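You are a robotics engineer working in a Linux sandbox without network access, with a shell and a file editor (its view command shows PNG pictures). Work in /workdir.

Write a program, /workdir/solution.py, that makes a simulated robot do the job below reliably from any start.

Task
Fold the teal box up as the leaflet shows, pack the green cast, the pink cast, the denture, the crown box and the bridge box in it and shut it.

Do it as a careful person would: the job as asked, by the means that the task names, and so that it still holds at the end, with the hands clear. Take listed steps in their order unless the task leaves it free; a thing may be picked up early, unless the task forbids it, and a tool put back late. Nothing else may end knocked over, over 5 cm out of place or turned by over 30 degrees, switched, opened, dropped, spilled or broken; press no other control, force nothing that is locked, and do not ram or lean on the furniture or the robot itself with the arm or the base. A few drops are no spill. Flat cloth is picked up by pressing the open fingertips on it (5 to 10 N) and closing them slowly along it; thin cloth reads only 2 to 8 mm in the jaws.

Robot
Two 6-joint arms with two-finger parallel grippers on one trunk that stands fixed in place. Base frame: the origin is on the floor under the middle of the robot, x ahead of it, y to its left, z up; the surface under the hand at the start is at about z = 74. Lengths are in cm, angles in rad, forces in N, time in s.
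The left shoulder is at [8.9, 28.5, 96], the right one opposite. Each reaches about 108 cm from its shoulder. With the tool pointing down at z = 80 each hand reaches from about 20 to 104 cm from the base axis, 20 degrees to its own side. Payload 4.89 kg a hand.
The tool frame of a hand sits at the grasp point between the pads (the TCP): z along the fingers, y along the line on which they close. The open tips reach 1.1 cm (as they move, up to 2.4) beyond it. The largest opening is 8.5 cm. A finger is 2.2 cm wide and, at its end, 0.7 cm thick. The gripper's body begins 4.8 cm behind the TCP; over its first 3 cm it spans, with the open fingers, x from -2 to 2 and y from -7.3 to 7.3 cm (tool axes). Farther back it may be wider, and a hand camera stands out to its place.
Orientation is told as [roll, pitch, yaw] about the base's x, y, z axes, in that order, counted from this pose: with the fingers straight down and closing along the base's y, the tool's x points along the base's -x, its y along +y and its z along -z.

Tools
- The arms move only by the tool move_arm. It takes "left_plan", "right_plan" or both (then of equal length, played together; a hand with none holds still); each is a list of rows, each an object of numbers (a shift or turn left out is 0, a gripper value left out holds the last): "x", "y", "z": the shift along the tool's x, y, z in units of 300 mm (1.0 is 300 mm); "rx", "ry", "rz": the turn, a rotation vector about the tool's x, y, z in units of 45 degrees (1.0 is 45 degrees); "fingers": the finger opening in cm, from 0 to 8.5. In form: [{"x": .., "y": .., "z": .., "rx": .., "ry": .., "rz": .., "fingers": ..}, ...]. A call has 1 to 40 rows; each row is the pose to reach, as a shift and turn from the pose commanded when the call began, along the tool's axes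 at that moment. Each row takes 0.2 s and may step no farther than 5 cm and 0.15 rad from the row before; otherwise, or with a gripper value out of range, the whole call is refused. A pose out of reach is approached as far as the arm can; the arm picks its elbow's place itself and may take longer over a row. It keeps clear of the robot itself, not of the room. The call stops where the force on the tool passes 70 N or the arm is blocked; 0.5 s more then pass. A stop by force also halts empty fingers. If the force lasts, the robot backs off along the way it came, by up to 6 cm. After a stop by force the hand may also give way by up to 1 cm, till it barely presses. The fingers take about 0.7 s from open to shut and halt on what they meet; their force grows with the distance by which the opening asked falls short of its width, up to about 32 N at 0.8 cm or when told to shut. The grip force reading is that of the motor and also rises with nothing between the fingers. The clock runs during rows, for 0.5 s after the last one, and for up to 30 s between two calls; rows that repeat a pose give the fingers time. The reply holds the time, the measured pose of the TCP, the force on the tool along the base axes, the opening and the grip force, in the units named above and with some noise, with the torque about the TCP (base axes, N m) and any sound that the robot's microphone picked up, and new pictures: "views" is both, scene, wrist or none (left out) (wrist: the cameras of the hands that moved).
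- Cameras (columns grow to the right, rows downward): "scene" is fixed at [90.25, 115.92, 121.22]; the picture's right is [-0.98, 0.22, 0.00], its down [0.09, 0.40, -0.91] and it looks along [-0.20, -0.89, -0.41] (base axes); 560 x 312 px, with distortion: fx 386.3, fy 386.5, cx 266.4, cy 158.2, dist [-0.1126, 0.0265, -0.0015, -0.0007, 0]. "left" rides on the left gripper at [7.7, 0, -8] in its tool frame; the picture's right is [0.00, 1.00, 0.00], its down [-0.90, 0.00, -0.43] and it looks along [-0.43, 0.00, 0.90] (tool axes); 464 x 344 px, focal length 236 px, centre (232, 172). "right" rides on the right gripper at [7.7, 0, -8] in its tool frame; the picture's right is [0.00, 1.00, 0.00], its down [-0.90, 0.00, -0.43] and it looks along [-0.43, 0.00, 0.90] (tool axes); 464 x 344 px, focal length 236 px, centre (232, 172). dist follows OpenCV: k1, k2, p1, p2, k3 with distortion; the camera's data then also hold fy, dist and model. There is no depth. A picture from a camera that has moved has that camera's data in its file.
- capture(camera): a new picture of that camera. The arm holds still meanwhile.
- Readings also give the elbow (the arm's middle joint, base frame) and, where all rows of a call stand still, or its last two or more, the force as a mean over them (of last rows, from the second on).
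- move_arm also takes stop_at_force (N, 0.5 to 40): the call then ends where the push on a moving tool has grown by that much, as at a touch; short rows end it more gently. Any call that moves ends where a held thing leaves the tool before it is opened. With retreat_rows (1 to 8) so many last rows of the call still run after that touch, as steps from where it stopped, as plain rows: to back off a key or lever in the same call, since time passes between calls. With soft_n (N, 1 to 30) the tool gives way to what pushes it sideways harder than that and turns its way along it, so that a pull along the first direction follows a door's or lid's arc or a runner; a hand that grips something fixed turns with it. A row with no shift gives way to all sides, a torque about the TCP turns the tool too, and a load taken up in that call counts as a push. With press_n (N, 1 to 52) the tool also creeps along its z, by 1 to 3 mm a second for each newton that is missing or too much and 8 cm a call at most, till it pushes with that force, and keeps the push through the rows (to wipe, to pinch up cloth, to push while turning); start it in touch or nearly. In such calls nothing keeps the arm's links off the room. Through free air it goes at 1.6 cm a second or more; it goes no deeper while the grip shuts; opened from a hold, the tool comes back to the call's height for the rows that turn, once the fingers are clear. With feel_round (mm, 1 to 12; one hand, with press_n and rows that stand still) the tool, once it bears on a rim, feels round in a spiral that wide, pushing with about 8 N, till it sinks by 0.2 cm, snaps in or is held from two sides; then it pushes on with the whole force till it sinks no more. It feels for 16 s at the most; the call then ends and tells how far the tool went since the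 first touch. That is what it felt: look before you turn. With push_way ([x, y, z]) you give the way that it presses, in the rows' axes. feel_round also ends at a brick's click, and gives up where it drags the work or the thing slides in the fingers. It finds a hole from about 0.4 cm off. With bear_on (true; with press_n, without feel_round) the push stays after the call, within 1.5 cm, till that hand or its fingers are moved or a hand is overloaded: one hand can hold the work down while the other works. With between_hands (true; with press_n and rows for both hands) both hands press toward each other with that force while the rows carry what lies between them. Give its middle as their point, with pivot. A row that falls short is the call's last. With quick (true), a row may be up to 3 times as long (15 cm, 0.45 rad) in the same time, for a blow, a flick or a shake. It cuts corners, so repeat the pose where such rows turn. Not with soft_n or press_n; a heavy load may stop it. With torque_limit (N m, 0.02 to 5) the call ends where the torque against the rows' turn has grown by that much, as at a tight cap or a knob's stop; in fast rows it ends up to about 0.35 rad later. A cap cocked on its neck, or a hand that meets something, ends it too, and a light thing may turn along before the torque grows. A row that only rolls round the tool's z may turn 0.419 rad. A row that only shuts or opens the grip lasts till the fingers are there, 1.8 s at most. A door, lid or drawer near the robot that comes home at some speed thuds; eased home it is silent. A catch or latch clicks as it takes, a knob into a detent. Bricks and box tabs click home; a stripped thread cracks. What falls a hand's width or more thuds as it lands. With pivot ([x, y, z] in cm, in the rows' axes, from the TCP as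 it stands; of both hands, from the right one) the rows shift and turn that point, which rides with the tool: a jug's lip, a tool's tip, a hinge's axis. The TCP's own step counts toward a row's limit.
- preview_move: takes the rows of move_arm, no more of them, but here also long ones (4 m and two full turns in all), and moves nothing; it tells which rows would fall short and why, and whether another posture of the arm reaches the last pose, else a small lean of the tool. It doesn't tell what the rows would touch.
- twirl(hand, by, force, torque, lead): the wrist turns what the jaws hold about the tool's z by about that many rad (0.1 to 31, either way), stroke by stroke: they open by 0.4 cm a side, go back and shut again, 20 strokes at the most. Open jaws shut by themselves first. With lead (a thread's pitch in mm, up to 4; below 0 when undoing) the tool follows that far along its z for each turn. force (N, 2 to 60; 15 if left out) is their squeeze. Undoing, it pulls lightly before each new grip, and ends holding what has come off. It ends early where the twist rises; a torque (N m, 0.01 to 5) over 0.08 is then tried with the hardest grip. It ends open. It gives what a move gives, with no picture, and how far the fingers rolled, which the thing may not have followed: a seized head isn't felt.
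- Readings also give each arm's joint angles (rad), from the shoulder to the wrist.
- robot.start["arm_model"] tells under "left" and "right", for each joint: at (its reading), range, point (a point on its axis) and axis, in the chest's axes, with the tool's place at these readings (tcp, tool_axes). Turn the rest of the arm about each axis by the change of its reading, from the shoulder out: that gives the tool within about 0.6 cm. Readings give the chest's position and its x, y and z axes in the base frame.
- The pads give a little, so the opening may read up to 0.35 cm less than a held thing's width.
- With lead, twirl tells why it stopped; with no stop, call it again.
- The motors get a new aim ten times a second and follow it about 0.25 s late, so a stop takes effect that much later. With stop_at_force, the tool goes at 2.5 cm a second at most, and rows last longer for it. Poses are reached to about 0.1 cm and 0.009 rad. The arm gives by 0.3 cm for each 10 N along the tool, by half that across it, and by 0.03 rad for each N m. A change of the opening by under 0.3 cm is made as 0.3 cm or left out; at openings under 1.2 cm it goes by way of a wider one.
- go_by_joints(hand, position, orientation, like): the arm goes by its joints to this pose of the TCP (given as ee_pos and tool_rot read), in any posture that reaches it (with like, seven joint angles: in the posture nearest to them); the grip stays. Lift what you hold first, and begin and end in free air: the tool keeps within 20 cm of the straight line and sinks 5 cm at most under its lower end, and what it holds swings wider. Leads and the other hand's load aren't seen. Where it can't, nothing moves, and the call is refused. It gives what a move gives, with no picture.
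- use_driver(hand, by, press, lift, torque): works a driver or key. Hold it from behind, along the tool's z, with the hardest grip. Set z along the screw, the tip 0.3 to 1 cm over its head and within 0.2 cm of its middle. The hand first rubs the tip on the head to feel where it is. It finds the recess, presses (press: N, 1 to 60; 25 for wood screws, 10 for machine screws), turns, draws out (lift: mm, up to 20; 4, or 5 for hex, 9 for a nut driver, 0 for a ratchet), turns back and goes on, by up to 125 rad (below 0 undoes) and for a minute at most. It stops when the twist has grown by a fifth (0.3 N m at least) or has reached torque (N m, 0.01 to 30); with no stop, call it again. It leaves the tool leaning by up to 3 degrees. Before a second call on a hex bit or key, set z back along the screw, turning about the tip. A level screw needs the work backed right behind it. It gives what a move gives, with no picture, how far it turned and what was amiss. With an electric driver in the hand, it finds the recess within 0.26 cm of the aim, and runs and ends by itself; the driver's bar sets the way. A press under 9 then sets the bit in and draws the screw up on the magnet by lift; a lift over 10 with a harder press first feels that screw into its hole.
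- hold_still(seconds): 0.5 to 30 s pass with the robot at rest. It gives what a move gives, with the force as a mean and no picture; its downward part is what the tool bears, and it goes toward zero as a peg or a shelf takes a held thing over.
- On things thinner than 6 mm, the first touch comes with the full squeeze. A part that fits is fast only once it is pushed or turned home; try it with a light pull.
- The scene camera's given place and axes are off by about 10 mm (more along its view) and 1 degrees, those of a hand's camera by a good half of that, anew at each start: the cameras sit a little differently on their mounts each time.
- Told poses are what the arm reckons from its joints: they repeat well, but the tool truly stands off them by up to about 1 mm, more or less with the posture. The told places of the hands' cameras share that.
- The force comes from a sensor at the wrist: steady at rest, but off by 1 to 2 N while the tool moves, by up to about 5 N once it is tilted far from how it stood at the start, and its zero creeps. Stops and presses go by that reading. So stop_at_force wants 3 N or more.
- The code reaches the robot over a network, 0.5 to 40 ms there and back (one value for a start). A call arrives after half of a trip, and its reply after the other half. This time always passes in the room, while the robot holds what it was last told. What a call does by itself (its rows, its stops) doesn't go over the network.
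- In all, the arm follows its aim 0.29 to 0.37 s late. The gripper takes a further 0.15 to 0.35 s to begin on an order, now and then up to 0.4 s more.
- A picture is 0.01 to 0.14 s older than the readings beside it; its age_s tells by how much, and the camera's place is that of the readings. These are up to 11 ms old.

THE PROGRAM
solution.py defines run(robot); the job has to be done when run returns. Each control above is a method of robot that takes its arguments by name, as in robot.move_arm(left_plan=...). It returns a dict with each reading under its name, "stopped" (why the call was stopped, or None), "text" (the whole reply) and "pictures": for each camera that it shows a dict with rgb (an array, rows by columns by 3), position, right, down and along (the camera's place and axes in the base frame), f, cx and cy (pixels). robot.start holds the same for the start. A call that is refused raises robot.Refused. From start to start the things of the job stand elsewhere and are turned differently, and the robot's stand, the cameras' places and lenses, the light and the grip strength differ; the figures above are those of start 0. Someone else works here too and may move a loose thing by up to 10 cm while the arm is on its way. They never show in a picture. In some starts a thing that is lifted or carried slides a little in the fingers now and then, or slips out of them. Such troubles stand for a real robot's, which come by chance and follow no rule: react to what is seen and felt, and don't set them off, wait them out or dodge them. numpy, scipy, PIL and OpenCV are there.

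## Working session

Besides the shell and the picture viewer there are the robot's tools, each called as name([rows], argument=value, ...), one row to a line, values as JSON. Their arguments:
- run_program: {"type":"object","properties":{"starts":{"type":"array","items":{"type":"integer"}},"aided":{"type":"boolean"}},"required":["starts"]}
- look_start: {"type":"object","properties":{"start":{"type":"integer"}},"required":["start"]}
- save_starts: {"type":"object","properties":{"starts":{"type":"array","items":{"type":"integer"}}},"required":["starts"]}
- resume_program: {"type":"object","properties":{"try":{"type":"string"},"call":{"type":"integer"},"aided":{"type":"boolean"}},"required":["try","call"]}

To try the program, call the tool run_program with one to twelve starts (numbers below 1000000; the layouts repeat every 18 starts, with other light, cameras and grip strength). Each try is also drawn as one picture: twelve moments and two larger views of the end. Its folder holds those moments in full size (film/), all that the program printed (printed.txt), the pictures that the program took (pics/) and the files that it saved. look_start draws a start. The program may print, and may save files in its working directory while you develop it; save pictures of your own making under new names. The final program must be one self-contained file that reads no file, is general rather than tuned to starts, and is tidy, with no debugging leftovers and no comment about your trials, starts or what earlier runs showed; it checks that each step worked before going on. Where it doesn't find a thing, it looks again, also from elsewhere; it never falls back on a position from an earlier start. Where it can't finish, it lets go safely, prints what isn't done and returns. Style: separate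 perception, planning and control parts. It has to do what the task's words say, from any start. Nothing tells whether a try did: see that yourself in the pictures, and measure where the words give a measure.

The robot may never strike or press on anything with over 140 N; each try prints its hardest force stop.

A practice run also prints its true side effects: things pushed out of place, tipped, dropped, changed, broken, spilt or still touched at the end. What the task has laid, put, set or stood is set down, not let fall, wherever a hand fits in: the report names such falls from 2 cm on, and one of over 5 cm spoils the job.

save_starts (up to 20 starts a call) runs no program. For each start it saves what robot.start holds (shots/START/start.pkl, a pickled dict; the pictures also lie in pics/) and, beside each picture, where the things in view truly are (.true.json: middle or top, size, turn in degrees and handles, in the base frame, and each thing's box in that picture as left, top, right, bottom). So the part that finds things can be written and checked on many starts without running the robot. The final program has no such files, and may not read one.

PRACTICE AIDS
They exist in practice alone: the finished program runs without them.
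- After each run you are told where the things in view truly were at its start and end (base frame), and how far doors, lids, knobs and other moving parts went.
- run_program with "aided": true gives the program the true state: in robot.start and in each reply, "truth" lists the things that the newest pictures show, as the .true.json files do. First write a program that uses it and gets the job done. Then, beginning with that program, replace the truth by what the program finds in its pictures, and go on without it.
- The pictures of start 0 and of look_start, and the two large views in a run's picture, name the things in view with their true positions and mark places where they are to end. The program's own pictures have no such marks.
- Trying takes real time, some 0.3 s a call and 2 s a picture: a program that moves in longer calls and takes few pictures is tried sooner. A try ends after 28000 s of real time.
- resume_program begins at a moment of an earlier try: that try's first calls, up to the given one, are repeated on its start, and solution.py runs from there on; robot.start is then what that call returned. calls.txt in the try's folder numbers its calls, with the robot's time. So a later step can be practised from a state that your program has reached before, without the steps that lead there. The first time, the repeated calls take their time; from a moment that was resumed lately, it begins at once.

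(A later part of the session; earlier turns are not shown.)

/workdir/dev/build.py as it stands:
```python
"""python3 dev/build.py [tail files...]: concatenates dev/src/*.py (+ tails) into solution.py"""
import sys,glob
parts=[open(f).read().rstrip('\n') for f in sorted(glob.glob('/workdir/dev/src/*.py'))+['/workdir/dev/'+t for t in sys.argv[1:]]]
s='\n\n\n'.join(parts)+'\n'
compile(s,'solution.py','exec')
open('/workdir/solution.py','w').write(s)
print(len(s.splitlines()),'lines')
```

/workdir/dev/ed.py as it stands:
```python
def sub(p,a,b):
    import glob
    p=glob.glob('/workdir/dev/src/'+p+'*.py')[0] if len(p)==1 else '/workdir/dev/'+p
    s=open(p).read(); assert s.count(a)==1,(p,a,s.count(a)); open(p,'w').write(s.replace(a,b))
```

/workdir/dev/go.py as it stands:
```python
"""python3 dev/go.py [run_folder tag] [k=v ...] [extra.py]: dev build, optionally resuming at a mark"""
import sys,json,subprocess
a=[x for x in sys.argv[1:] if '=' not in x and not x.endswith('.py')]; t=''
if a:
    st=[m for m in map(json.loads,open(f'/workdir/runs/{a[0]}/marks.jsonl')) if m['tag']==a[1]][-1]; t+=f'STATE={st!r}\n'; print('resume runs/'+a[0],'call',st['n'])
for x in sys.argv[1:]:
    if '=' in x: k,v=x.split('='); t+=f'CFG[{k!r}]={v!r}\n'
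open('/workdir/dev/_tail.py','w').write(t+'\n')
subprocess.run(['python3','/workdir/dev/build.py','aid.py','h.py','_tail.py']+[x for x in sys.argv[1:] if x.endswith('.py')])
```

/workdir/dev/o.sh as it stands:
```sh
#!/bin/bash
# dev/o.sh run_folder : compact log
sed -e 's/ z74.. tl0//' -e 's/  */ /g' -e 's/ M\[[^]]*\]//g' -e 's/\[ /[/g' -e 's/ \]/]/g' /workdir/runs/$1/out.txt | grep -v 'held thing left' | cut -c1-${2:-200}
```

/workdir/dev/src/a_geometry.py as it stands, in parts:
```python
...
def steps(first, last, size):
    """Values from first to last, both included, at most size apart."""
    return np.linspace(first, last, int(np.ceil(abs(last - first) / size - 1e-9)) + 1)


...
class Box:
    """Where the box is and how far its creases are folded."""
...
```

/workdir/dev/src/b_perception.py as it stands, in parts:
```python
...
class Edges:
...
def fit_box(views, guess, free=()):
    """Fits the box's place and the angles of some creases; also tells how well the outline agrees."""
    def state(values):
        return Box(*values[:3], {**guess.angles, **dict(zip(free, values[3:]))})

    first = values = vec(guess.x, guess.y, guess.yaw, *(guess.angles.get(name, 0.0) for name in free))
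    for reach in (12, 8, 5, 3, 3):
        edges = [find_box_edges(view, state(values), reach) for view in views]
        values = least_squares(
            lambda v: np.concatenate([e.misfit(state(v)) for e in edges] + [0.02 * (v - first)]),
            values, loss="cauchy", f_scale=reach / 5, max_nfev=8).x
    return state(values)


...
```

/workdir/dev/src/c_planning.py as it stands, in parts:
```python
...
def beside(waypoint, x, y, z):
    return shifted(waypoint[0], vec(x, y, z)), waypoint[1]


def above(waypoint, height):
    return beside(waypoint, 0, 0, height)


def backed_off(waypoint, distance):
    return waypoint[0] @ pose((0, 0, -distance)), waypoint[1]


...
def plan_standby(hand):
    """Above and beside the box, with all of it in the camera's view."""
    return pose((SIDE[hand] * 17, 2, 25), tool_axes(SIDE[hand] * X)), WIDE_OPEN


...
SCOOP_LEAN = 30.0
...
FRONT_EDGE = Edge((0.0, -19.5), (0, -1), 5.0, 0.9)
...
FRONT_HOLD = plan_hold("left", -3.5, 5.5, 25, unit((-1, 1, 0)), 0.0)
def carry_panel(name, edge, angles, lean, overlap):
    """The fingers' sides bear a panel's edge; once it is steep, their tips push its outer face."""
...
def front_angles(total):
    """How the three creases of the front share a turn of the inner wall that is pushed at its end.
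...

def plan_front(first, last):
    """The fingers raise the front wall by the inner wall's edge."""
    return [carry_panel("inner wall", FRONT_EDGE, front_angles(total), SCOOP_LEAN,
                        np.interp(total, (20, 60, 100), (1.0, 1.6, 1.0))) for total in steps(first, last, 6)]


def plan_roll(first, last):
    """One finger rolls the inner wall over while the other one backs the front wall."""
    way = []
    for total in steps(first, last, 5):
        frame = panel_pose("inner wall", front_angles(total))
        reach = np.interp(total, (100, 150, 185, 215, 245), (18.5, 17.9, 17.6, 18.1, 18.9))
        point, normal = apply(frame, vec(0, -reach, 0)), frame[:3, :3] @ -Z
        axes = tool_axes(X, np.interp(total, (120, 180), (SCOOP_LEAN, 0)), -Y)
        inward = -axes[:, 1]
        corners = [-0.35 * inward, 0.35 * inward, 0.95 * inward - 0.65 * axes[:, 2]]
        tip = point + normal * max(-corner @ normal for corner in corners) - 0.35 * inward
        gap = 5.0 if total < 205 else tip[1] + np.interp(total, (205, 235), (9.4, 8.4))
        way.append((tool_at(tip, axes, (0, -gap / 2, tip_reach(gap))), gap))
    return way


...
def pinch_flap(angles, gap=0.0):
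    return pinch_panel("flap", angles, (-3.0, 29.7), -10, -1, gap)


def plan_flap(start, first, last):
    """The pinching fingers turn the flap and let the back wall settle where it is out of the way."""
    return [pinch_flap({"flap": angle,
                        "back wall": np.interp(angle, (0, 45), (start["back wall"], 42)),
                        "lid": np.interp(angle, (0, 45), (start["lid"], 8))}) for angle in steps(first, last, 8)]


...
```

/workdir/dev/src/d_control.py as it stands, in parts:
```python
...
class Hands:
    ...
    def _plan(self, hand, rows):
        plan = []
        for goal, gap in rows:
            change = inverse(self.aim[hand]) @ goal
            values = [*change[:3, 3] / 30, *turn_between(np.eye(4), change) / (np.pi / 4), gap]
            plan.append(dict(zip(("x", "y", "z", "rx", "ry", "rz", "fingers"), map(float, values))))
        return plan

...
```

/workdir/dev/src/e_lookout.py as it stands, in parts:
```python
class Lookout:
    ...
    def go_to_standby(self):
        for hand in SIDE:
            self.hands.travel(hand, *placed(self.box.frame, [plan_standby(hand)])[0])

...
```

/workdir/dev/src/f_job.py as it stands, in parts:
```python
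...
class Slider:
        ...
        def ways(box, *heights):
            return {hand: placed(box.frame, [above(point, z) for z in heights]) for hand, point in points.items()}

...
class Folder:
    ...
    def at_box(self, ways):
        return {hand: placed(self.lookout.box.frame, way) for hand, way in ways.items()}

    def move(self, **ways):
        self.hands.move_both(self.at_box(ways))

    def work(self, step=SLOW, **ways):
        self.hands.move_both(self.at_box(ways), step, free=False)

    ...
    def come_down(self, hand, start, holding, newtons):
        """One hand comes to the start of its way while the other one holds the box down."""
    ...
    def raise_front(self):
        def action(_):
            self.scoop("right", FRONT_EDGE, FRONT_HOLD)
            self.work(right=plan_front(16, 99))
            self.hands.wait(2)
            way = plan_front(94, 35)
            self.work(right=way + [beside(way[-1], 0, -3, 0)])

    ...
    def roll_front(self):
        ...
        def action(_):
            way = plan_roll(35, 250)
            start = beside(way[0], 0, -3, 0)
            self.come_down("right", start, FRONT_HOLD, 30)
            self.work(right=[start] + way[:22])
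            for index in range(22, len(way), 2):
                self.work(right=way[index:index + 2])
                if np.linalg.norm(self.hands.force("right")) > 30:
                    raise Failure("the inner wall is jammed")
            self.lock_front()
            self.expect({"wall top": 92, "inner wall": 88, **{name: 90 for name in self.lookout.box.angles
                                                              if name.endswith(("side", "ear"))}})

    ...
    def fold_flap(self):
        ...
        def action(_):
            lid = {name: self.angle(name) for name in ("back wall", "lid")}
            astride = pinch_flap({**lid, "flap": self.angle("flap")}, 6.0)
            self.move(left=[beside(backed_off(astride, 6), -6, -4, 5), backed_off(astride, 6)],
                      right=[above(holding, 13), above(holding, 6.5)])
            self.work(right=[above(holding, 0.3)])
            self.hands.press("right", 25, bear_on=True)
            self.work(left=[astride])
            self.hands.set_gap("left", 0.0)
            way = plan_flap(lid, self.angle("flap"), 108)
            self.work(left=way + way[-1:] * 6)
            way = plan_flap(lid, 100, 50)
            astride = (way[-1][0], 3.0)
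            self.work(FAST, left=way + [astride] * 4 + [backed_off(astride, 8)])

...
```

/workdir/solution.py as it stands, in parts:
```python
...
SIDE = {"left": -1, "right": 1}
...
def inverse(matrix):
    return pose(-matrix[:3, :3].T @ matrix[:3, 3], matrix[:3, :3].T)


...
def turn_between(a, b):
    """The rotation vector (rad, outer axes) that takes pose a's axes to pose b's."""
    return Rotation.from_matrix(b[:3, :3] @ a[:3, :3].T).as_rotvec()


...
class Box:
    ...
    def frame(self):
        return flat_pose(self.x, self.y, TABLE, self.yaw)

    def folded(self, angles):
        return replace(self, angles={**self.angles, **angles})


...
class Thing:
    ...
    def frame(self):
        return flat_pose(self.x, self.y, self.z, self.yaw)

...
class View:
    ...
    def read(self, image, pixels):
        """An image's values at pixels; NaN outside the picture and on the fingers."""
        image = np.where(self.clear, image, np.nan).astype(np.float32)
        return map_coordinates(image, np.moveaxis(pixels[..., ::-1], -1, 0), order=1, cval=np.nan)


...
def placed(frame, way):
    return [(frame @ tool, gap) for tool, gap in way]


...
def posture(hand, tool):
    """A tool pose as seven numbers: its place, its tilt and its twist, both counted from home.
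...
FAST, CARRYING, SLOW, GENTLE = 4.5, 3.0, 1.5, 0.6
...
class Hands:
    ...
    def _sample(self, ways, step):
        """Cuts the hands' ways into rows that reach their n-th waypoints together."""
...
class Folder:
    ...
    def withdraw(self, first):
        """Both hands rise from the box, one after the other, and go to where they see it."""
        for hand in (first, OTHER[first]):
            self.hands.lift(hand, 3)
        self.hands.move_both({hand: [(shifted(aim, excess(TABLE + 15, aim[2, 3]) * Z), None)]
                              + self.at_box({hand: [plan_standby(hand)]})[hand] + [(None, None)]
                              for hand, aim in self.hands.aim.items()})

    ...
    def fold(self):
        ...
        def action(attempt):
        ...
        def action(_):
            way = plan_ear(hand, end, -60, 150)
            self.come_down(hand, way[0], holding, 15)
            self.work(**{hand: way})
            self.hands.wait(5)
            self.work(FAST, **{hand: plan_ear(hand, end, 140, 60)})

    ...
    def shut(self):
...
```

```bash
cd /workdir; for s in 102 107; do dev/o.sh 048_start$s 200 | sed -n '/MARK ears/,$p' | grep -v '^ *File\|\^\^' | head -12;  tail -12 runs/048_start$s/calls.txt | cut -c1-220 | head -8; done; dev/o.sh 048_start108 200 | sed -n '/MARK backears/,$p' | grep -v '\^\^' | head -24
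```

```text
[165 t=364] ==== MARK ears 05:15:59
[180 t=398] look box 53.5,-0.0,-51.8 err 0.04,0.07,-0.1 | true LS=84 RS=84 LFE=84 RFE=84 LBE=-36 RBE=-34 FW=45 WT=1 IW=1 | seen FW=45 IW=3
[180 t=398] ==== MARK raised 05:16:39
Trouble while trying to lock the front wall: the hands did not get through (None).
[189 t=411] look box 53.5,-0.0,-51.8 err 0.04,0.07,-0.1 | true LS=84 RS=84 LFE=84 RFE=84 LBE=-36 RBE=-34 FW=45 WT=1 IW=1 | seen FW=44
Trouble while trying to lock the front wall: the hands did not get through (None).
[198 t=424] look box 53.5,-0.0,-51.8 err 0.02,0.07,-0.1 | true LS=84 RS=84 LFE=84 RFE=84 LBE=-36 RBE=-34 FW=45 WT=1 IW=1 | seen FW=44
Trouble while trying to lock the front wall: the hands did not get through (None).
[207 t=438] look box 53.5,-0.0,-51.8 err 0.05,0.07,-0.1 | true LS=84 RS=84 LFE=84 RFE=84 LBE=-36 RBE=-34 FW=45 WT=1 IW=1 | seen FW=44
Traceback (most recent call last):
196 424.5 s move_arm
197 424.5 s capture
198 424.5 s capture
199 427.2 s move_arm
200 429.3 s move_arm
201 432.0 s move_arm
202 433.7 s move_arm
203 434.7 s move_arm
[156 t=354] ==== MARK ears 05:14:49
[171 t=386] look box 54.5,-0.4,-51.2 err -0.08,0.06,-0.2 | true LS=84 RS=84 LFE=84 RFE=84 LBE=-33 RBE=-34 FW=44 WT=1 IW=1 | seen FW=44 IW=3
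[171 t=386] ==== MARK raised 05:15:33
Trouble while trying to lock the front wall: something is under the fingers.
[181 t=401] look box 54.5,-0.4,-51.2 err -0.08,0.08,-0.1 | true LS=84 RS=84 LFE=84 RFE=84 LBE=-33 RBE=-34 FW=44 WT=1 IW=1 | seen FW=43
Trouble while trying to lock the front wall: something is under the fingers.
[191 t=415] look box 54.5,-0.4,-51.2 err -0.08,0.06,-0.1 | true LS=84 RS=84 LFE=84 RFE=84 LBE=-33 RBE=-34 FW=44 WT=1 IW=1 | seen FW=44
Trouble while trying to lock the front wall: something is under the fingers.
[201 t=430] look box 54.5,-0.4,-51.2 err -0.09,0.05,-0.1 | true LS=84 RS=84 LFE=84 RFE=84 LBE=-33 RBE=-34 FW=44 WT=1 IW=1 | seen FW=44
Traceback (most recent call last):
190 415.3 s capture
191 415.4 s capture
192 417.9 s move_arm
193 419.8 s move_arm
194 420.9 s move_arm
195 423.6 s move_arm
196 425.6 s move_arm
197 426.5 s move_arm
[235 t=485] ==== MARK backears 05:18:20
[260 t=550] look box 52.4,5.3,-64.4 err 0.10,0.04,-0.0 | true LS=90 RS=90 LFE=90 RFE=90 LBE=85 RBE=86 FW=90 WT=90 IW=89 LW=1 | seen LW=-3 RW=-5
[285 t=615] look box 52.7,5.1,-64.8 err 0.10,0.01,0.1 | true LS=90 RS=90 LFE=90 RFE=90 LBE=86 RBE=86 FW=90 WT=90 IW=89 BW=37 LW=53 RW=48 | seen BW=37 LW=54 RW=50
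[285 t=615] ==== MARK wings 05:21:02
Trouble while trying to fold the lid's flap: the hands did not get through (None).
Traceback (most recent call last):
 File "solution.py", line 2315, in run
 try: main(job,st['tag'] if st else None)
 File "solution.py", line 2325, in main
 for n,f in S[names.index(tag)+1 if tag else 0:names.index(CFG.get('last','shut'))+1]: f(); mark(job,n)
 File "solution.py", line 2058, in fold_flap
 self.until(lambda: self.angle("flap") > 30, action, "left",
 File "solution.py", line 1888, in until
 self.withdraw(hand)
 File "solution.py", line 1875, in withdraw
 self.hands.lift(hand, 3)
 File "solution.py", line 1513, in lift
 self.move(hand, [(shifted(self.aim[hand], height * Z), None)])
 File "solution.py", line 1495, in move
 raise Failure(f"the {hand} hand did not get through ({self.reply['stopped']})")
<run_path>.Failure: the left hand did not get through (None)
```

```bash
cd /workdir; dev/o.sh 048_start110 220 | sed -n '/MARK room/,$p' | grep -v '^ *File\|\^\^' | head -30; dev/o.sh 048_start104 200 | sed -n '/^\[7[0-9] /,/MARK sides/p' | head -50
```

```text
[146 t=286] ==== MARK room 05:14:09
[150 t=297] calib box 52.5,4.0,-59.7 err 0.08,-0.00,0.1 | true | seen 
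 mounts [0.52 0.08 -0.11 -0.22 0.36 -0.14] [0.01 -0.33 -0.07 0.6 0.42 -0.11]
[150 t=297] ==== MARK ready 05:14:20
[165 t=331] look box 52.5,4.1,-59.6 err 0.08,-0.04,-0.0 | true RS=91 RFE=-34 RBE=-34 | seen RS=94
[180 t=363] look box 52.7,4.0,-59.6 err 0.05,-0.03,0.0 | true LS=91 RS=91 LFE=-32 RFE=-34 LBE=-32 RBE=-34 | seen LS=92
[180 t=363] ==== MARK sides 05:15:48
[193 t=390] look box 54.7,4.5,-48.8 err 0.07,-0.02,0.1 | true LS=91 RS=92 LFE=-32 RFE=54 LBE=-32 RBE=-34 | seen RS=95 RFE=360
[206 t=418] look box 54.7,4.5,-48.8 err 0.06,-0.00,-0.0 | true LS=84 RS=92 LFE=83 RFE=54 LBE=-32 RBE=-34 | seen LS=85 LFE=84
[206 t=418] ==== MARK ears 05:16:53
[221 t=449] look box 54.9,4.6,-48.7 err 0.05,0.00,0.1 | true LS=84 RS=82 LFE=83 RFE=76 LBE=-32 RBE=-34 FW=38 WT=13 IW=1 | seen FW=38 IW=14
[221 t=449] ==== MARK raised 05:17:28
 HEARD 242 click, click
[250 t=499] look box 54.9,4.6,-48.9 err 0.08,0.10,0.1 | true LS=90 RS=90 LFE=90 RFE=90 LBE=-32 RBE=-34 FW=90 WT=91 IW=88 | seen FW=89
[250 t=499] ==== MARK front 05:18:28
[263 t=526] look box 54.9,4.7,-48.9 err 0.10,0.02,0.1 | true LS=90 RS=90 LFE=90 RFE=90 LBE=-32 RBE=86 FW=90 WT=91 IW=88 | seen RS=94 RBE=95
[276 t=553] look box 54.9,4.7,-48.9 err 0.10,0.03,0.1 | true LS=90 RS=90 LFE=90 RFE=90 LBE=85 RBE=86 FW=90 WT=91 IW=88 | seen LS=91 LBE=90
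[276 t=553] ==== MARK backears 05:19:25
[301 t=618] look box 55.1,4.6,-49.3 err 0.07,0.08,0.2 | true LS=90 RS=90 LFE=90 RFE=90 LBE=85 RBE=86 FW=90 WT=91 IW=88 | seen LW=-3 RW=-5
[326 t=686] look box 55.3,4.6,-50.6 err 0.10,0.09,0.2 | true LS=90 RS=90 LFE=90 RFE=90 LBE=85 RBE=86 FW=90 WT=91 IW=88 LW=1 | seen LW=-3 RW=-5
[351 t=753] look box 55.6,4.6,-51.8 err 0.06,0.09,0.1 | true LS=90 RS=90 LFE=90 RFE=90 LBE=85 RBE=86 FW=90 WT=91 IW=88 LW=1 | seen LW=-4 RW=-5
Traceback (most recent call last):
<run_path>.Failure: could not fold the lid's wings
```

```bash
cd /workdir; cat dev/kin.py | head -60; grep -n "preview" dev/*.py | head -5; for s in 101 103 104 105 106 108 109 110 111 112; do grep -h "calib" runs/048_start$s/out.txt | tail -1 | cut -c1-60; done
```

```text
"""offline kinematics + collision check"""
import pickle,numpy as np,cv2
exec(open('/workdir/dev/src/a_geometry.py').read())
AM=pickle.load(open('/workdir/shots/0/start.pkl','rb'))['arm_model']
IDX=[0,1,3,4,5,6]
def fk(h,q):
    m=AM[h]; T=pose((0,0,96)); Ts=[];ax=[];pt=[]
    for i in range(7):
        if i!=2:
            ax.append(T[:3,:3]@unit(m['axis'][i])); pt.append(apply(T,m['point'][i]))
            T=T@turn_about(np.array(m['point'][i]),m['axis'][i],np.degrees(q[i]-m['at'][i]))
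    U,_,Vt=np.linalg.svd(np.array(m['tool_axes']).T)
    return T@pose(m['tcp'],U@Vt),np.array(ax),np.array(pt)
def ik(h,T,q):
    q=np.array(q,float)
    for it in range(60):
        F,ax,pt=fk(h,q); e=np.r_[(T-F)[:3,3],turn_between(F,T)*20]
        if np.linalg.norm(e)<1e-2: break
        J=np.vstack([np.cross(ax,F[:3,3]-pt).T,ax.T*20])
        dq=J.T@np.linalg.solve(J@J.T+0.5*np.eye(6),e); dq*=min(1,.3/np.abs(dq).max())
        q[IDX]+=dq; r=np.array(AM[h]['range']); q=np.clip(q,r[:,0],r[:,1])
    return q,np.linalg.norm(e)
def seg(a,b,r):
    n=int(np.linalg.norm(np.subtract(b,a))/(r*.5))+2
    return np.c_[np.linspace(a,b,n),np.full(n,r)]
def gripper_spheres(g):
    t=tip_reach(g); S=[]
    for s in(-1,1):
        for x in(-.6,.6):
            S.append(seg((x,s*(g/2+.4),t-.4),(x,s*(g/2+.4),t-3.6),.45))
            S.append(seg((x,s*(g/2+.8),t-1.1),(x,s*(g/2+.8),t-3.6),.45))
        k=6.0+ .3*g/8.5
        for x in(-.7,.7): S.append(seg((x,s*(g/2+2.35),t-4.6),(x,s*(5.4+.11*g),-6.9-.1*g),.7))
        for x in(-1.35,1.35): S.append(seg((x,s*(g/2+.7),t-4.4),(x,s*1.3,-8.5),.6))
        S.append(seg((0,s*2,-7.5),(0,s*5.3,-7.5),1.3))
    S.append(seg((0,0,-11),(0,0,-16),3.9)); S.append(seg((0,-1.5,-7),(0,1.5,-7),2.1))
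    S.append(seg((8,-.5,-8.4),(8,.5,-8.4),1.7)); S.append(seg((3.5,0,-10.3),(7,0,-8.8),.8))
    for y in(-1,1): S.append(seg((-4.3,y,-7.6),(-4.3,y,-9.4),1.1))
    return np.vstack(S)
def spheres(h,q,g):
    F,ax,pt=fk(h,q); G=gripper_spheres(g); G=np.c_[apply(F,G[:,:3]),G[:,3]]
    w3=F[:3,3]-F[:3,2]*24.2; n=unit(pt[4]-pt[3]); off=(pt[1]-pt[2])@n
    A=[seg(F[:3,3]-F[:3,2]*16,F[:3,3]-F[:3,2]*26,4),seg(w3,pt[4]-unit(w3-pt[4])*1.5,4),seg(pt[4],pt[3]-n*1.5,4),seg(pt[3],pt[2],4),seg(pt[2]+n*off,pt[1],5),seg(pt[2],pt[2]+n*off,6)]
    return G,np.vstack(A)
def dist(A,B): return (np.linalg.norm(A[:,None,:3]-B[None,:,:3],axis=2)-A[:,None,3]-B[None,:,3]).min()
def panel_dist(S,Tb,ang,name):
    P=apply(inverse(Tb@panel_pose(name,ang)),S[:,:3]); o=np.array(PANELS[name].outline,np.float32)
    d=np.array([max(0,-cv2.pointPolygonTest(o,(float(p[0]),float(p[1])),True)) for p in P])
    return (np.hypot(d,np.maximum(0,abs(P[:,2]-.15)-.15))-S[:,3]).min()
def check(tag,Tb,ways,angs=None,q0=None,verbose=False):
    """ways: hand->list of (pose in box frame,gap)"""
    q={h:np.array(AM[h]['at']) for h in ways}; n=max(len(w) for w in ways.values())
    for h in ways:
        F=fk(h,q[h])[0]; T=Tb@ways[h][0][0]
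        if q0 and h in q0: q[h]=q0[h]; F=fk(h,q[h])[0]
        for s in np.linspace(0,1,12): q[h],e=ik(h,blend(F,T,s),q[h])
    out=dict(arm=99,table=99,err=0); Q={h:[] for h in ways}; hits={}
    for i in range(n):
        S={}
        for h,w in ways.items():
dev/aid.py:16:            if k!='preview_move':
[164 t=345] calib box 51.5,5.4,-41.7 err -0.14,0.05,0.0 | tr
[121 t=267] calib box 54.1,-0.1,-53.9 err -0.01,0.10,0.1 | t
[122 t=277] calib box 36.9,-0.0,-99.4 err -6.88,15.04,35.8 |
[110 t=240] calib box 54.4,-0.9,-52.9 err 0.05,-0.05,0.1 | t
[109 t=227] calib box 51.9,4.1,-60.9 err -0.01,-0.02,0.2 | t
[109 t=231] calib box 51.8,5.3,-63.0 err 0.08,-0.07,-0.1 | t
[130 t=275] calib box 54.1,-0.9,-53.9 err -0.04,0.08,0.1 | t
[150 t=297] calib box 52.5,4.0,-59.7 err 0.08,-0.00,0.1 | tr
[121 t=258] calib box 53.0,-1.2,-60.0 err -0.05,0.02,-0.0 | 
[110 t=241] calib box 53.2,-1.2,-56.5 err -0.02,0.06,0.0 | t
```

View /workdir/runs/048_start104/film.png

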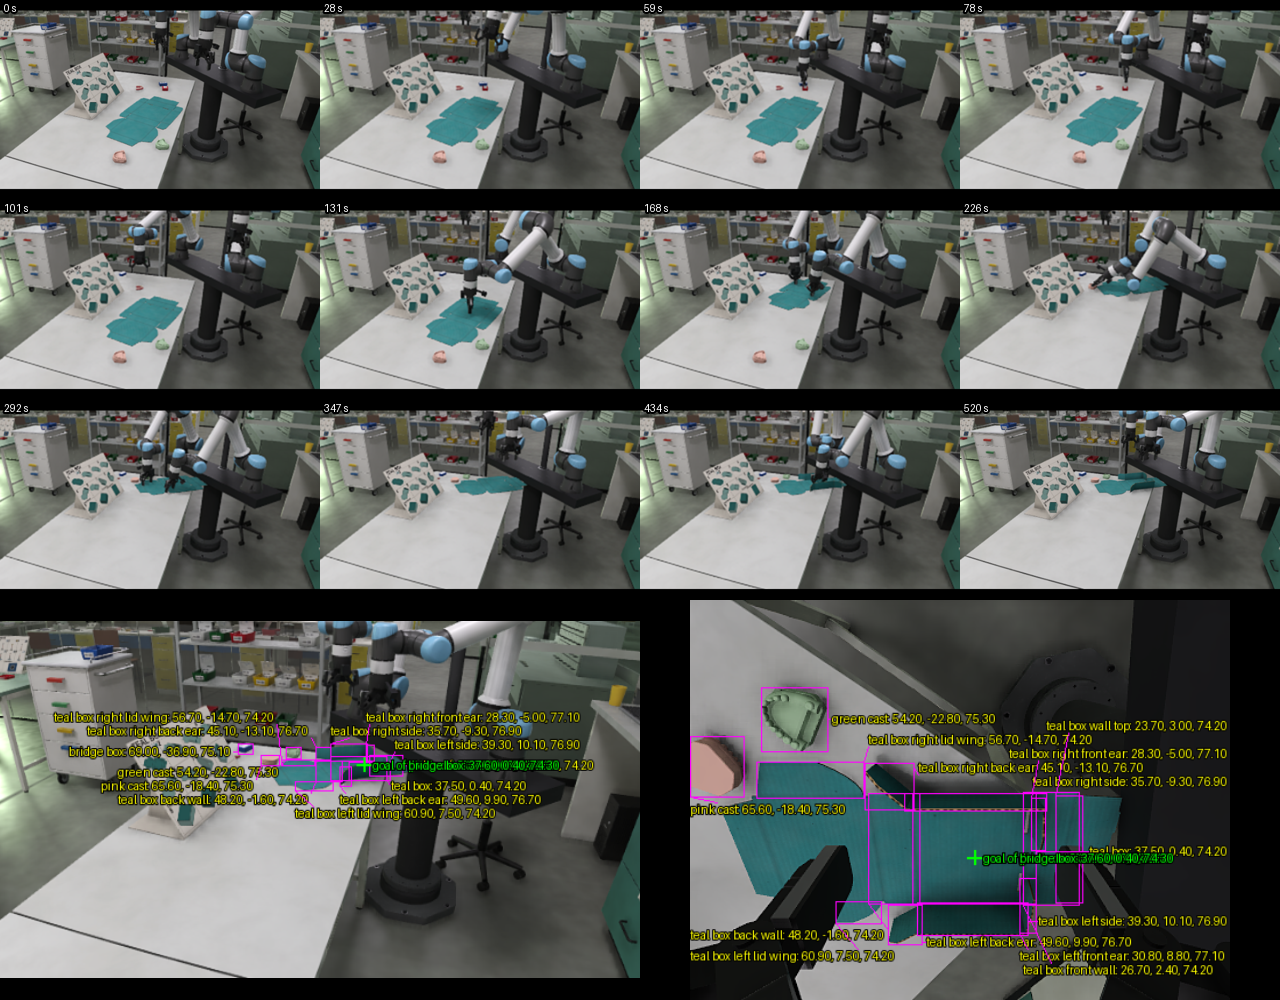

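```bash
cd /workdir; dev/o.sh 048_start104 200 | sed -n '/^\[8[0-9] /,/MARK ready/p' | head -40; echo; dev/o.sh 048_start101 200 | sed -n '/^\[11[0-9] /,/MARK ready/p' | head -50;  dev/o.sh 048_start104 200 | grep -A1 blank | tail -4
```

```text
[85 t=181] spot green cast 1v true 89.0,60.5,74.0,85 tilt 0 err -0.12,-0.16,0 m0.09
[88 t=187] taken l gap 5.01 intool [-0.12 -0.01 2.22] yaw 179 tilt 0
[90 t=198] carried l gap 5.01 intool [-0.18 0. 2.67] yaw 180 tilt 2
[91 t=199] down 0.64
[94 t=203] spot green cast 1v true 54.2,-22.8,74.0,47 tilt 0 err -0.15,-0.17,-0 m0.10
[96 t=210] spot pink cast 1v true 109.8,59.7,74.0,74 tilt 0 err 0.38,-0.07,-0 m0.07
[99 t=218] taken l gap 6.45 intool [0.1 0.69 1.88] yaw 71 tilt 0
 MOVED 100 teal box [51.9 4.3 74.2] [36.4 1.5 74.1] tilt 0 hand 36
 MOVED 101 teal box [36.4 1.5 74.1] [36.9 -0.1 74.2] tilt 0 hand 33
[101 t=228] carried l gap 6.12 intool [0.67 0.27 2.3] yaw 89 tilt 62
[102 t=229] down 1.78
[102 t=229] taken l gap 6.09 intool [0.76 0.31 1.63] yaw 90 tilt 86
[104 t=240] carried l gap 6.09 intool [0.76 0.29 1.61] yaw 90 tilt 86
[105 t=242] down 1.17
 MOVED 107 pink cast [108.8 59.1 76.7] [107. 59. 75.3] tilt 180 hand 12
[108 t=245] spot pink cast 1v true 107.0,59.0,74.0,92 tilt 180 err 0.64,-0.05,-178 m0.16
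[110 t=246] spot pink cast 1v true 107.0,59.0,74.0,92 tilt 180 err 0.75,-0.05,-178 m0.14
[113 t=253] taken l gap 6.57 intool [-0.69 -0.01 1.02] yaw 89 tilt 180
[114 t=260] carried l gap 6.57 intool [-0.71 -0.02 1.03] yaw 89 tilt 180
[115 t=261] down 0.04
[118 t=265] spot pink cast 1v true 65.6,-18.4,74.0,36 tilt 180 err 0.44,-0.66,-178 m0.16
[118 t=265] ==== MARK room 05:13:10
[122 t=277] calib box 36.9,-0.0,-99.4 err -6.88,15.04,35.8 | true | seen 
 mounts [-0.32 0.08 0.51 -0.59 -0.17 0.21] [0.2 0.22 0.35 -0.24 0.27 -0.17]
[122 t=277] ==== MARK ready 05:13:22

 expected [51.5 3.2 -57.4] ['left', 'right'] [72 t=158] blank box 51.8,3.4,-57.0 err 0.01,0.14,-0.0 | true | seen 
 expected [52. 3.5 -57.] ['left', 'right'] [75 t=160] blank box 51.8,3.4,-57.0 err 0.02,0.14,0.0 | true | seen 
 expected [52. 4.5 -62.8] ['left', 'right'] [82 t=171] blank box 51.9,4.3,-61.7 err 0.02,0.15,-0.1 | true | seen 
[85 t=181] spot green cast 1v true 89.0,60.5,74.0,85 tilt 0 err -0.12,-0.16,0 m0.09
```

```bash
cd /workdir; dev/o.sh 048_start101 200 | grep -B8 -A8 LOST | cut -c1-150; cat > dev/v1.py <<'E'
def main(job,tag):
    H=job.hands; L=job.lookout; R=H.robot
    def pre(**ways):
        n=max(map(len,ways.values())); W=job.folder.at_box({h:w+w[-1:]*(n-len(w)) for h,w in ways.items()})
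        r=R.preview_move(**{h+'_plan':H._plan(h,w) for h,w in W.items()}); print(r['text'][:700]); return r
    for b in (Box(53.5,0,-51.8),Box(54.5,-.4,-51.2),Box(52.7,5.1,-64.8)):
        L.box=b; L.go_to_standby(); print(b)
        way=plan_roll(35,250); start=beside(way[0],0,-3,0)
        r=pre(right=[above(start,13),above(start,6.5),start]+way[::4],left=[plan_standby('left'),above(FRONT_HOLD,6.5),FRONT_HOLD])
        lid={'back wall':37,'lid':0}; a=pinch_flap({**lid,'flap':0},6.0)
        pre(left=[beside(backed_off(a, 6), -6, -4, 5), backed_off(a, 6),a]+plan_flap(lid,0,108))
    print({k:v for k,v in r.items() if k not in('text','truth')})
E
python3 dev/go.py v1.py
```

```text
 expected [60.7 7. 224.6] ['left', 'right'] [95 t=193] blank box 60.7,7.0,-135.7 err 0.01,-0.08,0.2 | true | seen 
 expected [57. 1.7 268.6] ['left', 'right'] [102 t=205] blank box 58.0,2.7,-99.6 err -0.07,-0.09,0.2 | true | seen 
 expected [58. 2.8 260.5] ['left', 'right'] [105 t=208] blank box 58.0,2.7,-99.5 err -0.04,-0.05,-0.0 | true | seen 
 expected [57.1 -3.4 309.7] ['left', 'right'] [112 t=219] blank box 57.0,-2.2,-62.0 err -0.08,-0.05,0.1 | true | seen 
 expected [57. -2.2 298.1] ['left', 'right'] [115 t=221] blank box 57.0,-2.2,-61.9 err -0.06,-0.04,-0.1 | true | seen 
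 expected [53.5 0.4 307.3] ['left', 'right'] [122 t=233] blank box 53.9,0.2,-53.3 err -0.07,-0.02,-0.2 | true | seen 
[126 t=246] spot green cast 1v true 103.4,56.0,74.0,142 tilt 0 err 0.00,0.07,2 m0.08
[129 t=253] taken l gap 6.40 intool [-0.28 -0.57 1.83] yaw 143 tilt 2
[133 t=265] LOST l gap 4.22 intool [-0.65 0.02 3.69] yaw 158 tilt 0
[133 t=265] taken l gap 4.22 intool [-0.65 0.02 3.69] yaw 158 tilt 0
 MOVED 134 teal box [53.9 0.2 74.2] [51.5 5.4 74.2] tilt 0 hand 62
[135 t=276] carried l gap 4.16 intool [-0.62 0.02 3.74] yaw 158 tilt 0
[136 t=277] down 1.88
[139 t=281] spot green cast 1v true 104.7,56.3,74.0,161 tilt 0 err 0.04,-0.01,1 m0.09
[141 t=282] spot green cast 1v true 104.7,56.3,74.0,161 tilt 0 err 0.04,0.03,1 m0.09
[144 t=289] taken l gap 5.82 intool [-0.09 -0.24 1.68] yaw 162 tilt 0
[146 t=302] carried l gap 5.79 intool [-0.11 -0.26 1.66] yaw 162 tilt 0
2342 lines
```

run_program(starts=[102], aided=false)

```text
start 102: the program ran to its end; ended at 11 s after 12 calls; force stops 0; side effects: none; picture: runs/049_start102/film.png
truly, at the start (base frame, cm): teal box middle [75.7, 22.2, 74.1], turned -31.0 degrees; green cast middle [107.9, 60.7, 75.3], turned -25.0 degrees; teal box inside top [75.8, 22.4, 74.3], turned -31.0 degrees; pink cast middle [97.4, 54.1, 75.3], turned -103.0 degrees; denture middle [66.9, -14.9, 75.0], turned 86.0 degrees; crown box middle [56.1, -1.1, 75.1], turned -161.0 degrees; bridge box middle [53.3, 10.8, 75.1], turned 155.0 degrees; teal box left side middle [65.1, 28.7, 74.1], turned to 0.0 degrees (shut 90.0, open 0.0); teal box left back ear middle [70.7, 37.9, 74.1], turned to 0.0 degrees (shut 90.0, open 0.0); teal box left front ear middle [59.5, 19.5, 74.1], turned to -0.0 degrees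 (shut 90.0, open 0.0); teal box inner wall middle [66.8, 7.7, 74.1], turned to -0.0 degrees (shut 90.0, open 0.0); teal box left lid wing middle [77.3, 46.6, 74.1], turned to 0.0 degrees (shut 90.0, open 0.0); teal box wall top middle [68.4, 10.3, 74.1], turned to -0.0 degrees (shut 90.0, open 0.0); teal box back wall middle [81.4, 31.6, 74.1], turned to -0.0 degrees (shut 90.0, open 0.0); teal box front wall middle [70.0, 12.9, 74.1], turned to -0.0 degrees (shut 90.0, open 0.0); teal box right front ear middle [80.7, 6.6, 74.1], turned to -0.0 degrees (shut 90.0, open 0.0)
truly, at the end (base frame, cm): teal box middle [75.7, 22.2, 74.1], turned -31.0 degrees; green cast middle [107.9, 60.7, 75.3], turned -25.0 degrees; teal box inside top [75.8, 22.4, 74.3], turned -31.0 degrees; pink cast middle [97.4, 54.1, 75.3], turned -103.0 degrees; denture middle [66.9, -14.9, 75.0], turned 86.0 degrees; crown box middle [56.1, -1.1, 75.1], turned -161.0 degrees; bridge box middle [53.3, 10.8, 75.1], turned 155.0 degrees; teal box left front ear middle [59.5, 19.5, 74.1], turned to -0.0 degrees (shut 90.0, open 0.0); teal box inner wall middle [66.8, 7.7, 74.1], turned to -0.0 degrees (shut 90.0, open 0.0); teal box left side middle [65.1, 28.7, 74.1], turned to 0.0 degrees (shut 90.0, open 0.0); teal box wall top middle [68.4, 10.3, 74.1], turned to -0.0 degrees (shut 90.0, open 0.0); teal box front wall middle [70.0, 12.9, 74.1], turned to -0.0 degrees (shut 90.0, open 0.0); teal box right front ear middle [80.7, 6.6, 74.1], turned to -0.0 degrees (shut 90.0, open 0.0); teal box left back ear middle [70.7, 37.9, 74.1], turned to 0.0 degrees (shut 90.0, open 0.0); teal box right side middle [86.3, 15.8, 74.1], turned to 0.0 degrees (shut 90.0, open 0.0); teal box back wall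 middle [81.4, 31.6, 74.1], turned to -0.0 degrees (shut 90.0, open 0.0)
truly, parts that move: teal box left side turns from 90 (shut) to 0 (open) degrees: 0 at the start, 0 to 0 on the way, 0 at the end; teal box left back ear turns from 90 (shut) to 0 (open) degrees: 0 at the start, 0 to 0 on the way, 0 at the end; teal box left front ear turns from 90 (shut) to 0 (open) degrees: -0 at the start, -0 to -0 on the way, -0 at the end; teal box inner wall turns from 90 (shut) to 0 (open) degrees: -0 at the start, -0 to -0 on the way, -0 at the end; teal box left lid wing turns from 90 (shut) to 0 (open) degrees: 0 at the start, 0 to 0 on the way, 0 at the end; teal box wall top turns from 90 (shut) to 0 (open) degrees: -0 at the start, -0 to -0 on the way, -0 at the end; teal box back wall turns from 90 (shut) to 0 (open) degrees: -0 at the start, -0 to -0 on the way, -0 at the end; teal box front wall turns from 90 (shut) to 0 (open) degrees: -0 at the start, -0 to -0 on the way, -0 at the end
```

```bash
cd /workdir; cat runs/049_start102/out.txt | cut -c1-900
```

```text
Box(x=53.5, y=0, yaw=-51.8, angles={})
right hand would fall short: row 2, 3 (row 2: the arm would meet the robot's body; short by 1.1 cm and 0.0 rad; another posture of the arm reaches the last pose)
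every row is in reach
Box(x=54.5, y=-0.4, yaw=-51.2, angles={})
right hand would fall short: row 3 (row 3: the arm would meet the robot's body; short by 6.2 cm and 0.0 rad; another posture of the arm reaches the last pose)
every row is in reach
Box(x=52.7, y=5.1, yaw=-64.8, angles={})
every row is in reach
left hand would fall short: row 2 (row 2: joint 3 at its end (1 is at the shoulder); short by 3.4 cm and 0.0 rad; another posture of the arm reaches the last pose)
{'stopped': None, 'every row is in reach': '', 'pictures': {}}
```

```bash
cd /workdir; cat > dev/v2.py <<'E'
TYP={'side':92,'ear':85,'front wall':44,'inner wall':2,'back wall':37,'wing':52,'flap':53,'lid':90}
def record():
    """rows of both hands in the box frame, per action"""
    acts=[]; B=Box(0,0,0); inv=inverse(B.frame)
    class R:
        start={f'{h}_{k}':v for h in SIDE for k,v in dict(ee_pos=[0,0,99],tool_rot=[0,0,0],finger_gap=8.5).items()}
    class MH(Hands):
        def follow(s,ways,step=FAST,free=True,carrying=False,**o):
            rows=s._sample(ways,FAST)
            for i in range(len(next(iter(rows.values())))):
                for h in rows: s.aim[h],s.gap[h]=rows[h][i]
                acts[-1][1].append({h:(inv@s.aim[h],s.gap[h]) for h in SIDE})
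            return True
        def press(s,*a,**k): s.clicks=2
        def wait(s,*a): pass
        def force(s,h): return np.zeros(3)
    class ML(Lookout):
        def go_to_standby(s):
            for h in SIDE: s.hands.aim[h]=B.frame@plan_standby(h)[0]
        def look_at_box(s,r):
            s.box=s.box.folded({n:next(v for k,v in TYP.items() if n.endswith(k)) for n in r})
        def calibrate(s,v): pass
        def view(s,h): pass
    class MF(Folder):
        def until(s,done,action,hand,ranges,task):
            acts.append((task,[])); action(0); s.withdraw(hand); s.lookout.look_at_box(ranges)
    H=MH(R); L=ML(H); L.box=B; F=MF(H,L); F.fold(); F.shut(); return acts
def thin(rows,d=3.5):
    out=[rows[0]]
    def far(a,b): return max(np.linalg.norm((a[h][0]-b[h][0])[:3,3])+15*np.linalg.norm(turn_between(a[h][0],b[h][0])) for h in SIDE)
    for i in range(1,len(rows)):
        nxt=rows[min(i+1,len(rows)-1)]
        if far(out[-1],nxt)>d*3 or (far(out[-1],rows[i])>1 and far(out[-1],nxt)<far(out[-1],rows[i])+.5*far(rows[i],nxt)): out.append(rows[i])
    return out
def main(job,tag):
    H=job.hands; L=job.lookout; R=H.robot; acts=[(t,thin(r)) for t,r in record()]
    print([(t,len(r)) for t,r in acts])
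    L.box=Box(54,5,-58); L.go_to_standby(); res={}
    for p in PLACES:
        Fm=Box(*p).frame; o=[]
        for t,rows in acts:
            if ONLY and not any(k in t for k in ONLY): continue
            for a in range(0,len(rows),36):
                part=[{h:plan_standby(h) for h in SIDE}]+rows[a:a+36]
                try: txt=R.preview_move(**{h+'_plan':H._plan(h,placed(Fm,[r[h] for r in part])) for h in SIDE})['text']
                except R.Refused as e: txt='REFUSED '+str(e)
                if 'every row is in reach' not in txt or 'short' in txt:
                    txt=re.sub(r' hand would fall short: row|; another posture[^)]*|\(1 is at the shoulder\)|the arm would meet |and 0.0 rad|short by ','',txt)
                    o.append(f'{t[-12:]}+{a}:'+txt.replace('\n',' ')[:130])
        print(p,' || '.join(o))
ONLY=None
PLACES=[(x,y,w) for x in(51,57) for y in(-2,5,12) for w in(-68,-58,-48)]
E
python3 dev/go.py v2.py; cat > /tmp/t.py <<'E'
exec(open('/workdir/solution.py').read())
print([(t,len(r),len(thin(r))) for t,r in record()])
E
python3 /tmp/t.py
```

```text
2382 lines
[('fold the right side', 84, 19), ('fold the left side', 84, 19), ('fold the right front ear', 53, 14), ('fold the left front ear', 53, 14), ('raise the front wall', 98, 27), ('lock the front wall', 102, 21), ('fold the right back ear', 52, 13), ('fold the left back ear', 52, 13), ("fold the lid's wings", 206, 46), ("fold the lid's flap", 70, 20), ('shut the lid', 202, 60)]
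```

run_program(starts=[102], aided=true)

```text
start 102: the program ran to its end; ended at 11 s after 236 calls; force stops 0; side effects: none; picture: runs/050_start102/film.png
truly, at the start (base frame, cm): teal box middle [75.7, 22.2, 74.1], turned -31.0 degrees; green cast middle [107.9, 60.7, 75.3], turned -25.0 degrees; teal box inside top [75.8, 22.4, 74.3], turned -31.0 degrees; pink cast middle [97.4, 54.1, 75.3], turned -103.0 degrees; denture middle [66.9, -14.9, 75.0], turned 86.0 degrees; crown box middle [56.1, -1.1, 75.1], turned -161.0 degrees; bridge box middle [53.3, 10.8, 75.1], turned 155.0 degrees; teal box left side middle [65.1, 28.7, 74.1], turned to 0.0 degrees (shut 90.0, open 0.0); teal box left back ear middle [70.7, 37.9, 74.1], turned to 0.0 degrees (shut 90.0, open 0.0); teal box left front ear middle [59.5, 19.5, 74.1], turned to -0.0 degrees (shut 90.0, open 0.0); teal box inner wall middle [66.8, 7.7, 74.1], turned to -0.0 degrees (shut 90.0, open 0.0); teal box left lid wing middle [77.3, 46.6, 74.1], turned to 0.0 degrees (shut 90.0, open 0.0); teal box wall top middle [68.4, 10.3, 74.1], turned to -0.0 degrees (shut 90.0, open 0.0); teal box back wall middle [81.4, 31.6, 74.1], turned to -0.0 degrees (shut 90.0, open 0.0); teal box front wall middle [70.0, 12.9, 74.1], turned to -0.0 degrees (shut 90.0, open 0.0); teal box right front ear middle [80.7, 6.6, 74.1], turned to -0.0 degrees (shut 90.0, open 0.0)
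truly, at the end (base frame, cm): teal box middle [75.7, 22.2, 74.1], turned -31.0 degrees; green cast middle [107.9, 60.7, 75.3], turned -25.0 degrees; teal box inside top [75.8, 22.4, 74.3], turned -31.0 degrees; pink cast middle [97.4, 54.1, 75.3], turned -103.0 degrees; denture middle [66.9, -14.9, 75.0], turned 86.0 degrees; crown box middle [56.1, -1.1, 75.1], turned -161.0 degrees; bridge box middle [53.3, 10.8, 75.1], turned 155.0 degrees; teal box left front ear middle [59.5, 19.5, 74.1], turned to -0.0 degrees (shut 90.0, open 0.0); teal box inner wall middle [66.8, 7.7, 74.1], turned to -0.0 degrees (shut 90.0, open 0.0); teal box wall top middle [68.4, 10.3, 74.1], turned to -0.0 degrees (shut 90.0, open 0.0); teal box left side middle [65.1, 28.7, 74.1], turned to 0.0 degrees (shut 90.0, open 0.0); teal box right front ear middle [80.7, 6.6, 74.1], turned to -0.0 degrees (shut 90.0, open 0.0); teal box front wall middle [70.0, 12.9, 74.1], turned to -0.0 degrees (shut 90.0, open 0.0); teal box left back ear middle [70.7, 37.9, 74.1], turned to 0.0 degrees (shut 90.0, open 0.0); teal box right side middle [86.3, 15.8, 74.1], turned to 0.0 degrees (shut 90.0, open 0.0); teal box back wall middle [81.4, 31.6, 74.1], turned to -0.0 degrees (shut 90.0, open 0.0)
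truly, parts that move: teal box left side turns from 90 (shut) to 0 (open) degrees: 0 at the start, 0 to 0 on the way, 0 at the end; teal box left back ear turns from 90 (shut) to 0 (open) degrees: 0 at the start, 0 to 0 on the way, 0 at the end; teal box left front ear turns from 90 (shut) to 0 (open) degrees: -0 at the start, -0 to -0 on the way, -0 at the end; teal box inner wall turns from 90 (shut) to 0 (open) degrees: -0 at the start, -0 to -0 on the way, -0 at the end; teal box left lid wing turns from 90 (shut) to 0 (open) degrees: 0 at the start, 0 to 0 on the way, 0 at the end; teal box wall top turns from 90 (shut) to 0 (open) degrees: -0 at the start, -0 to -0 on the way, -0 at the end; teal box back wall turns from 90 (shut) to 0 (open) degrees: -0 at the start, -0 to -0 on the way, -0 at the end; teal box front wall turns from 90 (shut) to 0 (open) degrees: -0 at the start, -0 to -0 on the way, -0 at the end
```

```bash
cd /workdir; cat runs/050_start102/out.txt | cut -c1-520
```

```text
[('fold the right side', 19), ('fold the left side', 19), ('fold the right front ear', 14), ('fold the left front ear', 14), ('raise the front wall', 27), ('lock the front wall', 21), ('fold the right back ear', 13), ('fold the left back ear', 13), ("fold the lid's wings", 46), ("fold the lid's flap", 20), ('shut the lid', 60)]
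(51, -2, -68) e lid's flap+0:left 8, 9 (row 8: joint 3 at its end ; 0.4 cm )
(51, -2, -58) e front wall+0:right 20, 21, 22, 23 (row 20: the robot's body; 0.9 cm ) || e front wall+0:right 8, 9, 10, 11, 12 (row 8: the robot's body; 1.7 cm )
(51, -2, -48) e front wall+0:right 20, 21, 22, 23 (row 20: the robot's body; 2.5 cm ) || e front wall+0:right 7, 8, 9, 10, 11, 12 (row 7: the robot's body; 1.6 cm )
(51, 5, -68) e lid's flap+0:left 9 (row 9: joint 3 at its end ; 3.8 cm )
(51, 5, -58) 
(51, 5, -48) 
(51, 12, -68) e lid's flap+0:left 9 (row 9: joint 3 at its end ; 3.4 cm )
(51, 12, -58) 
(51, 12, -48) 
(57, -2, -68) e lid's flap+0:left 8, 9, 10 (row 8: joint 3 at its end ; 5.9 cm and 0.105 rad) || shut the lid+0:left 10, 11 (row 10: joint 3 at its end ; 2.4 cm )
(57, -2, -58) e lid's flap+0:left 9 (row 9: joint 3 at its end ; 3.4 cm )
(57, -2, -48) 
(57, 5, -68) e lid's flap+0:left 8, 9, 10 (row 8: joint 3 at its end ; 5.2 cm and 0.105 rad)
(57, 5, -58) e lid's flap+0:left 9 (row 9: joint 3 at its end ; 3.2 cm )
(57, 5, -48) 
(57, 12, -68) e lid's flap+0:left 8, 9, 10 (row 8: joint 3 at its end ; 5.1 cm and 0.087 rad)
(57, 12, -58) e lid's flap+0:left 9 (row 9: joint 3 at its end ; 4.0 cm ) || shut the lid+0:right 24 (row 24: joint 3 at its end ; 1.2 cm and 0.017 rad)
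(57, 12, -48) shut the lid+0:right 24 (row 24: joint 3 at its end ; 5.3 cm and 0.122 rad)
```

```bash
cd /workdir/dev; cat > /tmp/e.py <<'E'
exec(open('/workdir/dev/ed.py').read())
sub('c','''def plan_front(first, last):
    """The fingers raise the front wall by the inner wall's edge."""
    return [carry_panel("inner wall", FRONT_EDGE, front_angles(total), SCOOP_LEAN,
                        np.interp(total, (20, 60, 100), (1.0, 1.6, 1.0))) for total in steps(first, last, 6)]
''','''def plan_front(first, last, last_lean=SCOOP_LEAN):
    """The fingers bear the front wall by the inner wall's edge."""
    totals = steps(first, last, 6)
    return [carry_panel("inner wall", FRONT_EDGE, front_angles(total), lean,
                        np.interp(total, (20, 60, 100), (1.0, 1.6, 1.0)))
            for total, lean in zip(totals, np.linspace(SCOOP_LEAN, last_lean, len(totals)))]
''')
sub('c','np.interp(total, (120, 180), (SCOOP_LEAN, 0))','np.interp(total, (45, 100, 120, 180), (8, SCOOP_LEAN, SCOOP_LEAN, 0))')
sub('f','''            way = plan_front(94, 35)
''','''            way = plan_front(94, 45, 8)
''')
sub('f','''            way = plan_roll(35, 250)
            start = beside(way[0], 0, -3, 0)
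            self.come_down("right", start, FRONT_HOLD, 30)
            self.work(right=[start] + way[:22])
            for index in range(22, len(way), 2):
''','''            way = plan_roll(45, 140)
            start = beside(way[0], 0, -3, 0)
            self.come_down("right", start, FRONT_HOLD, 30)
            self.work(right=[start] + way)
            way = plan_roll(145, 250)
            for index in range(0, len(way), 2):
''')
sub('f','''            self.move(left=[beside(backed_off(astride, 6), -6, -4, 5), backed_off(astride, 6)],
''','''            self.move(left=[beside(astride, -14, -1, 5), beside(astride, -8, 0, 0)],
''')
sub('c','(-3.0, 29.7), -10, -1, gap','(-3.5, 29.8), -20, -1, gap')
sub('b','''            values, loss="cauchy", f_scale=reach / 5, max_nfev=8).x
    return state(values)''','''            values, bounds=(first - 10, first + 10), loss="cauchy", f_scale=reach / 5, max_nfev=8).x
    return state(values)''')
sub('v2.py',"PLACES=[(x,y,w) for x in(51,57) for y in(-2,5,12) for w in(-68,-58,-48)]","PLACES=[(x,y,w) for x in(47,51,55,59) for y in(-5,0,6,12,17) for w in(-74,-66,-58,-50,-42)]")
E
python3 /tmp/e.py; cd ..; python3 dev/go.py v2.py
```

```text
2385 lines
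```

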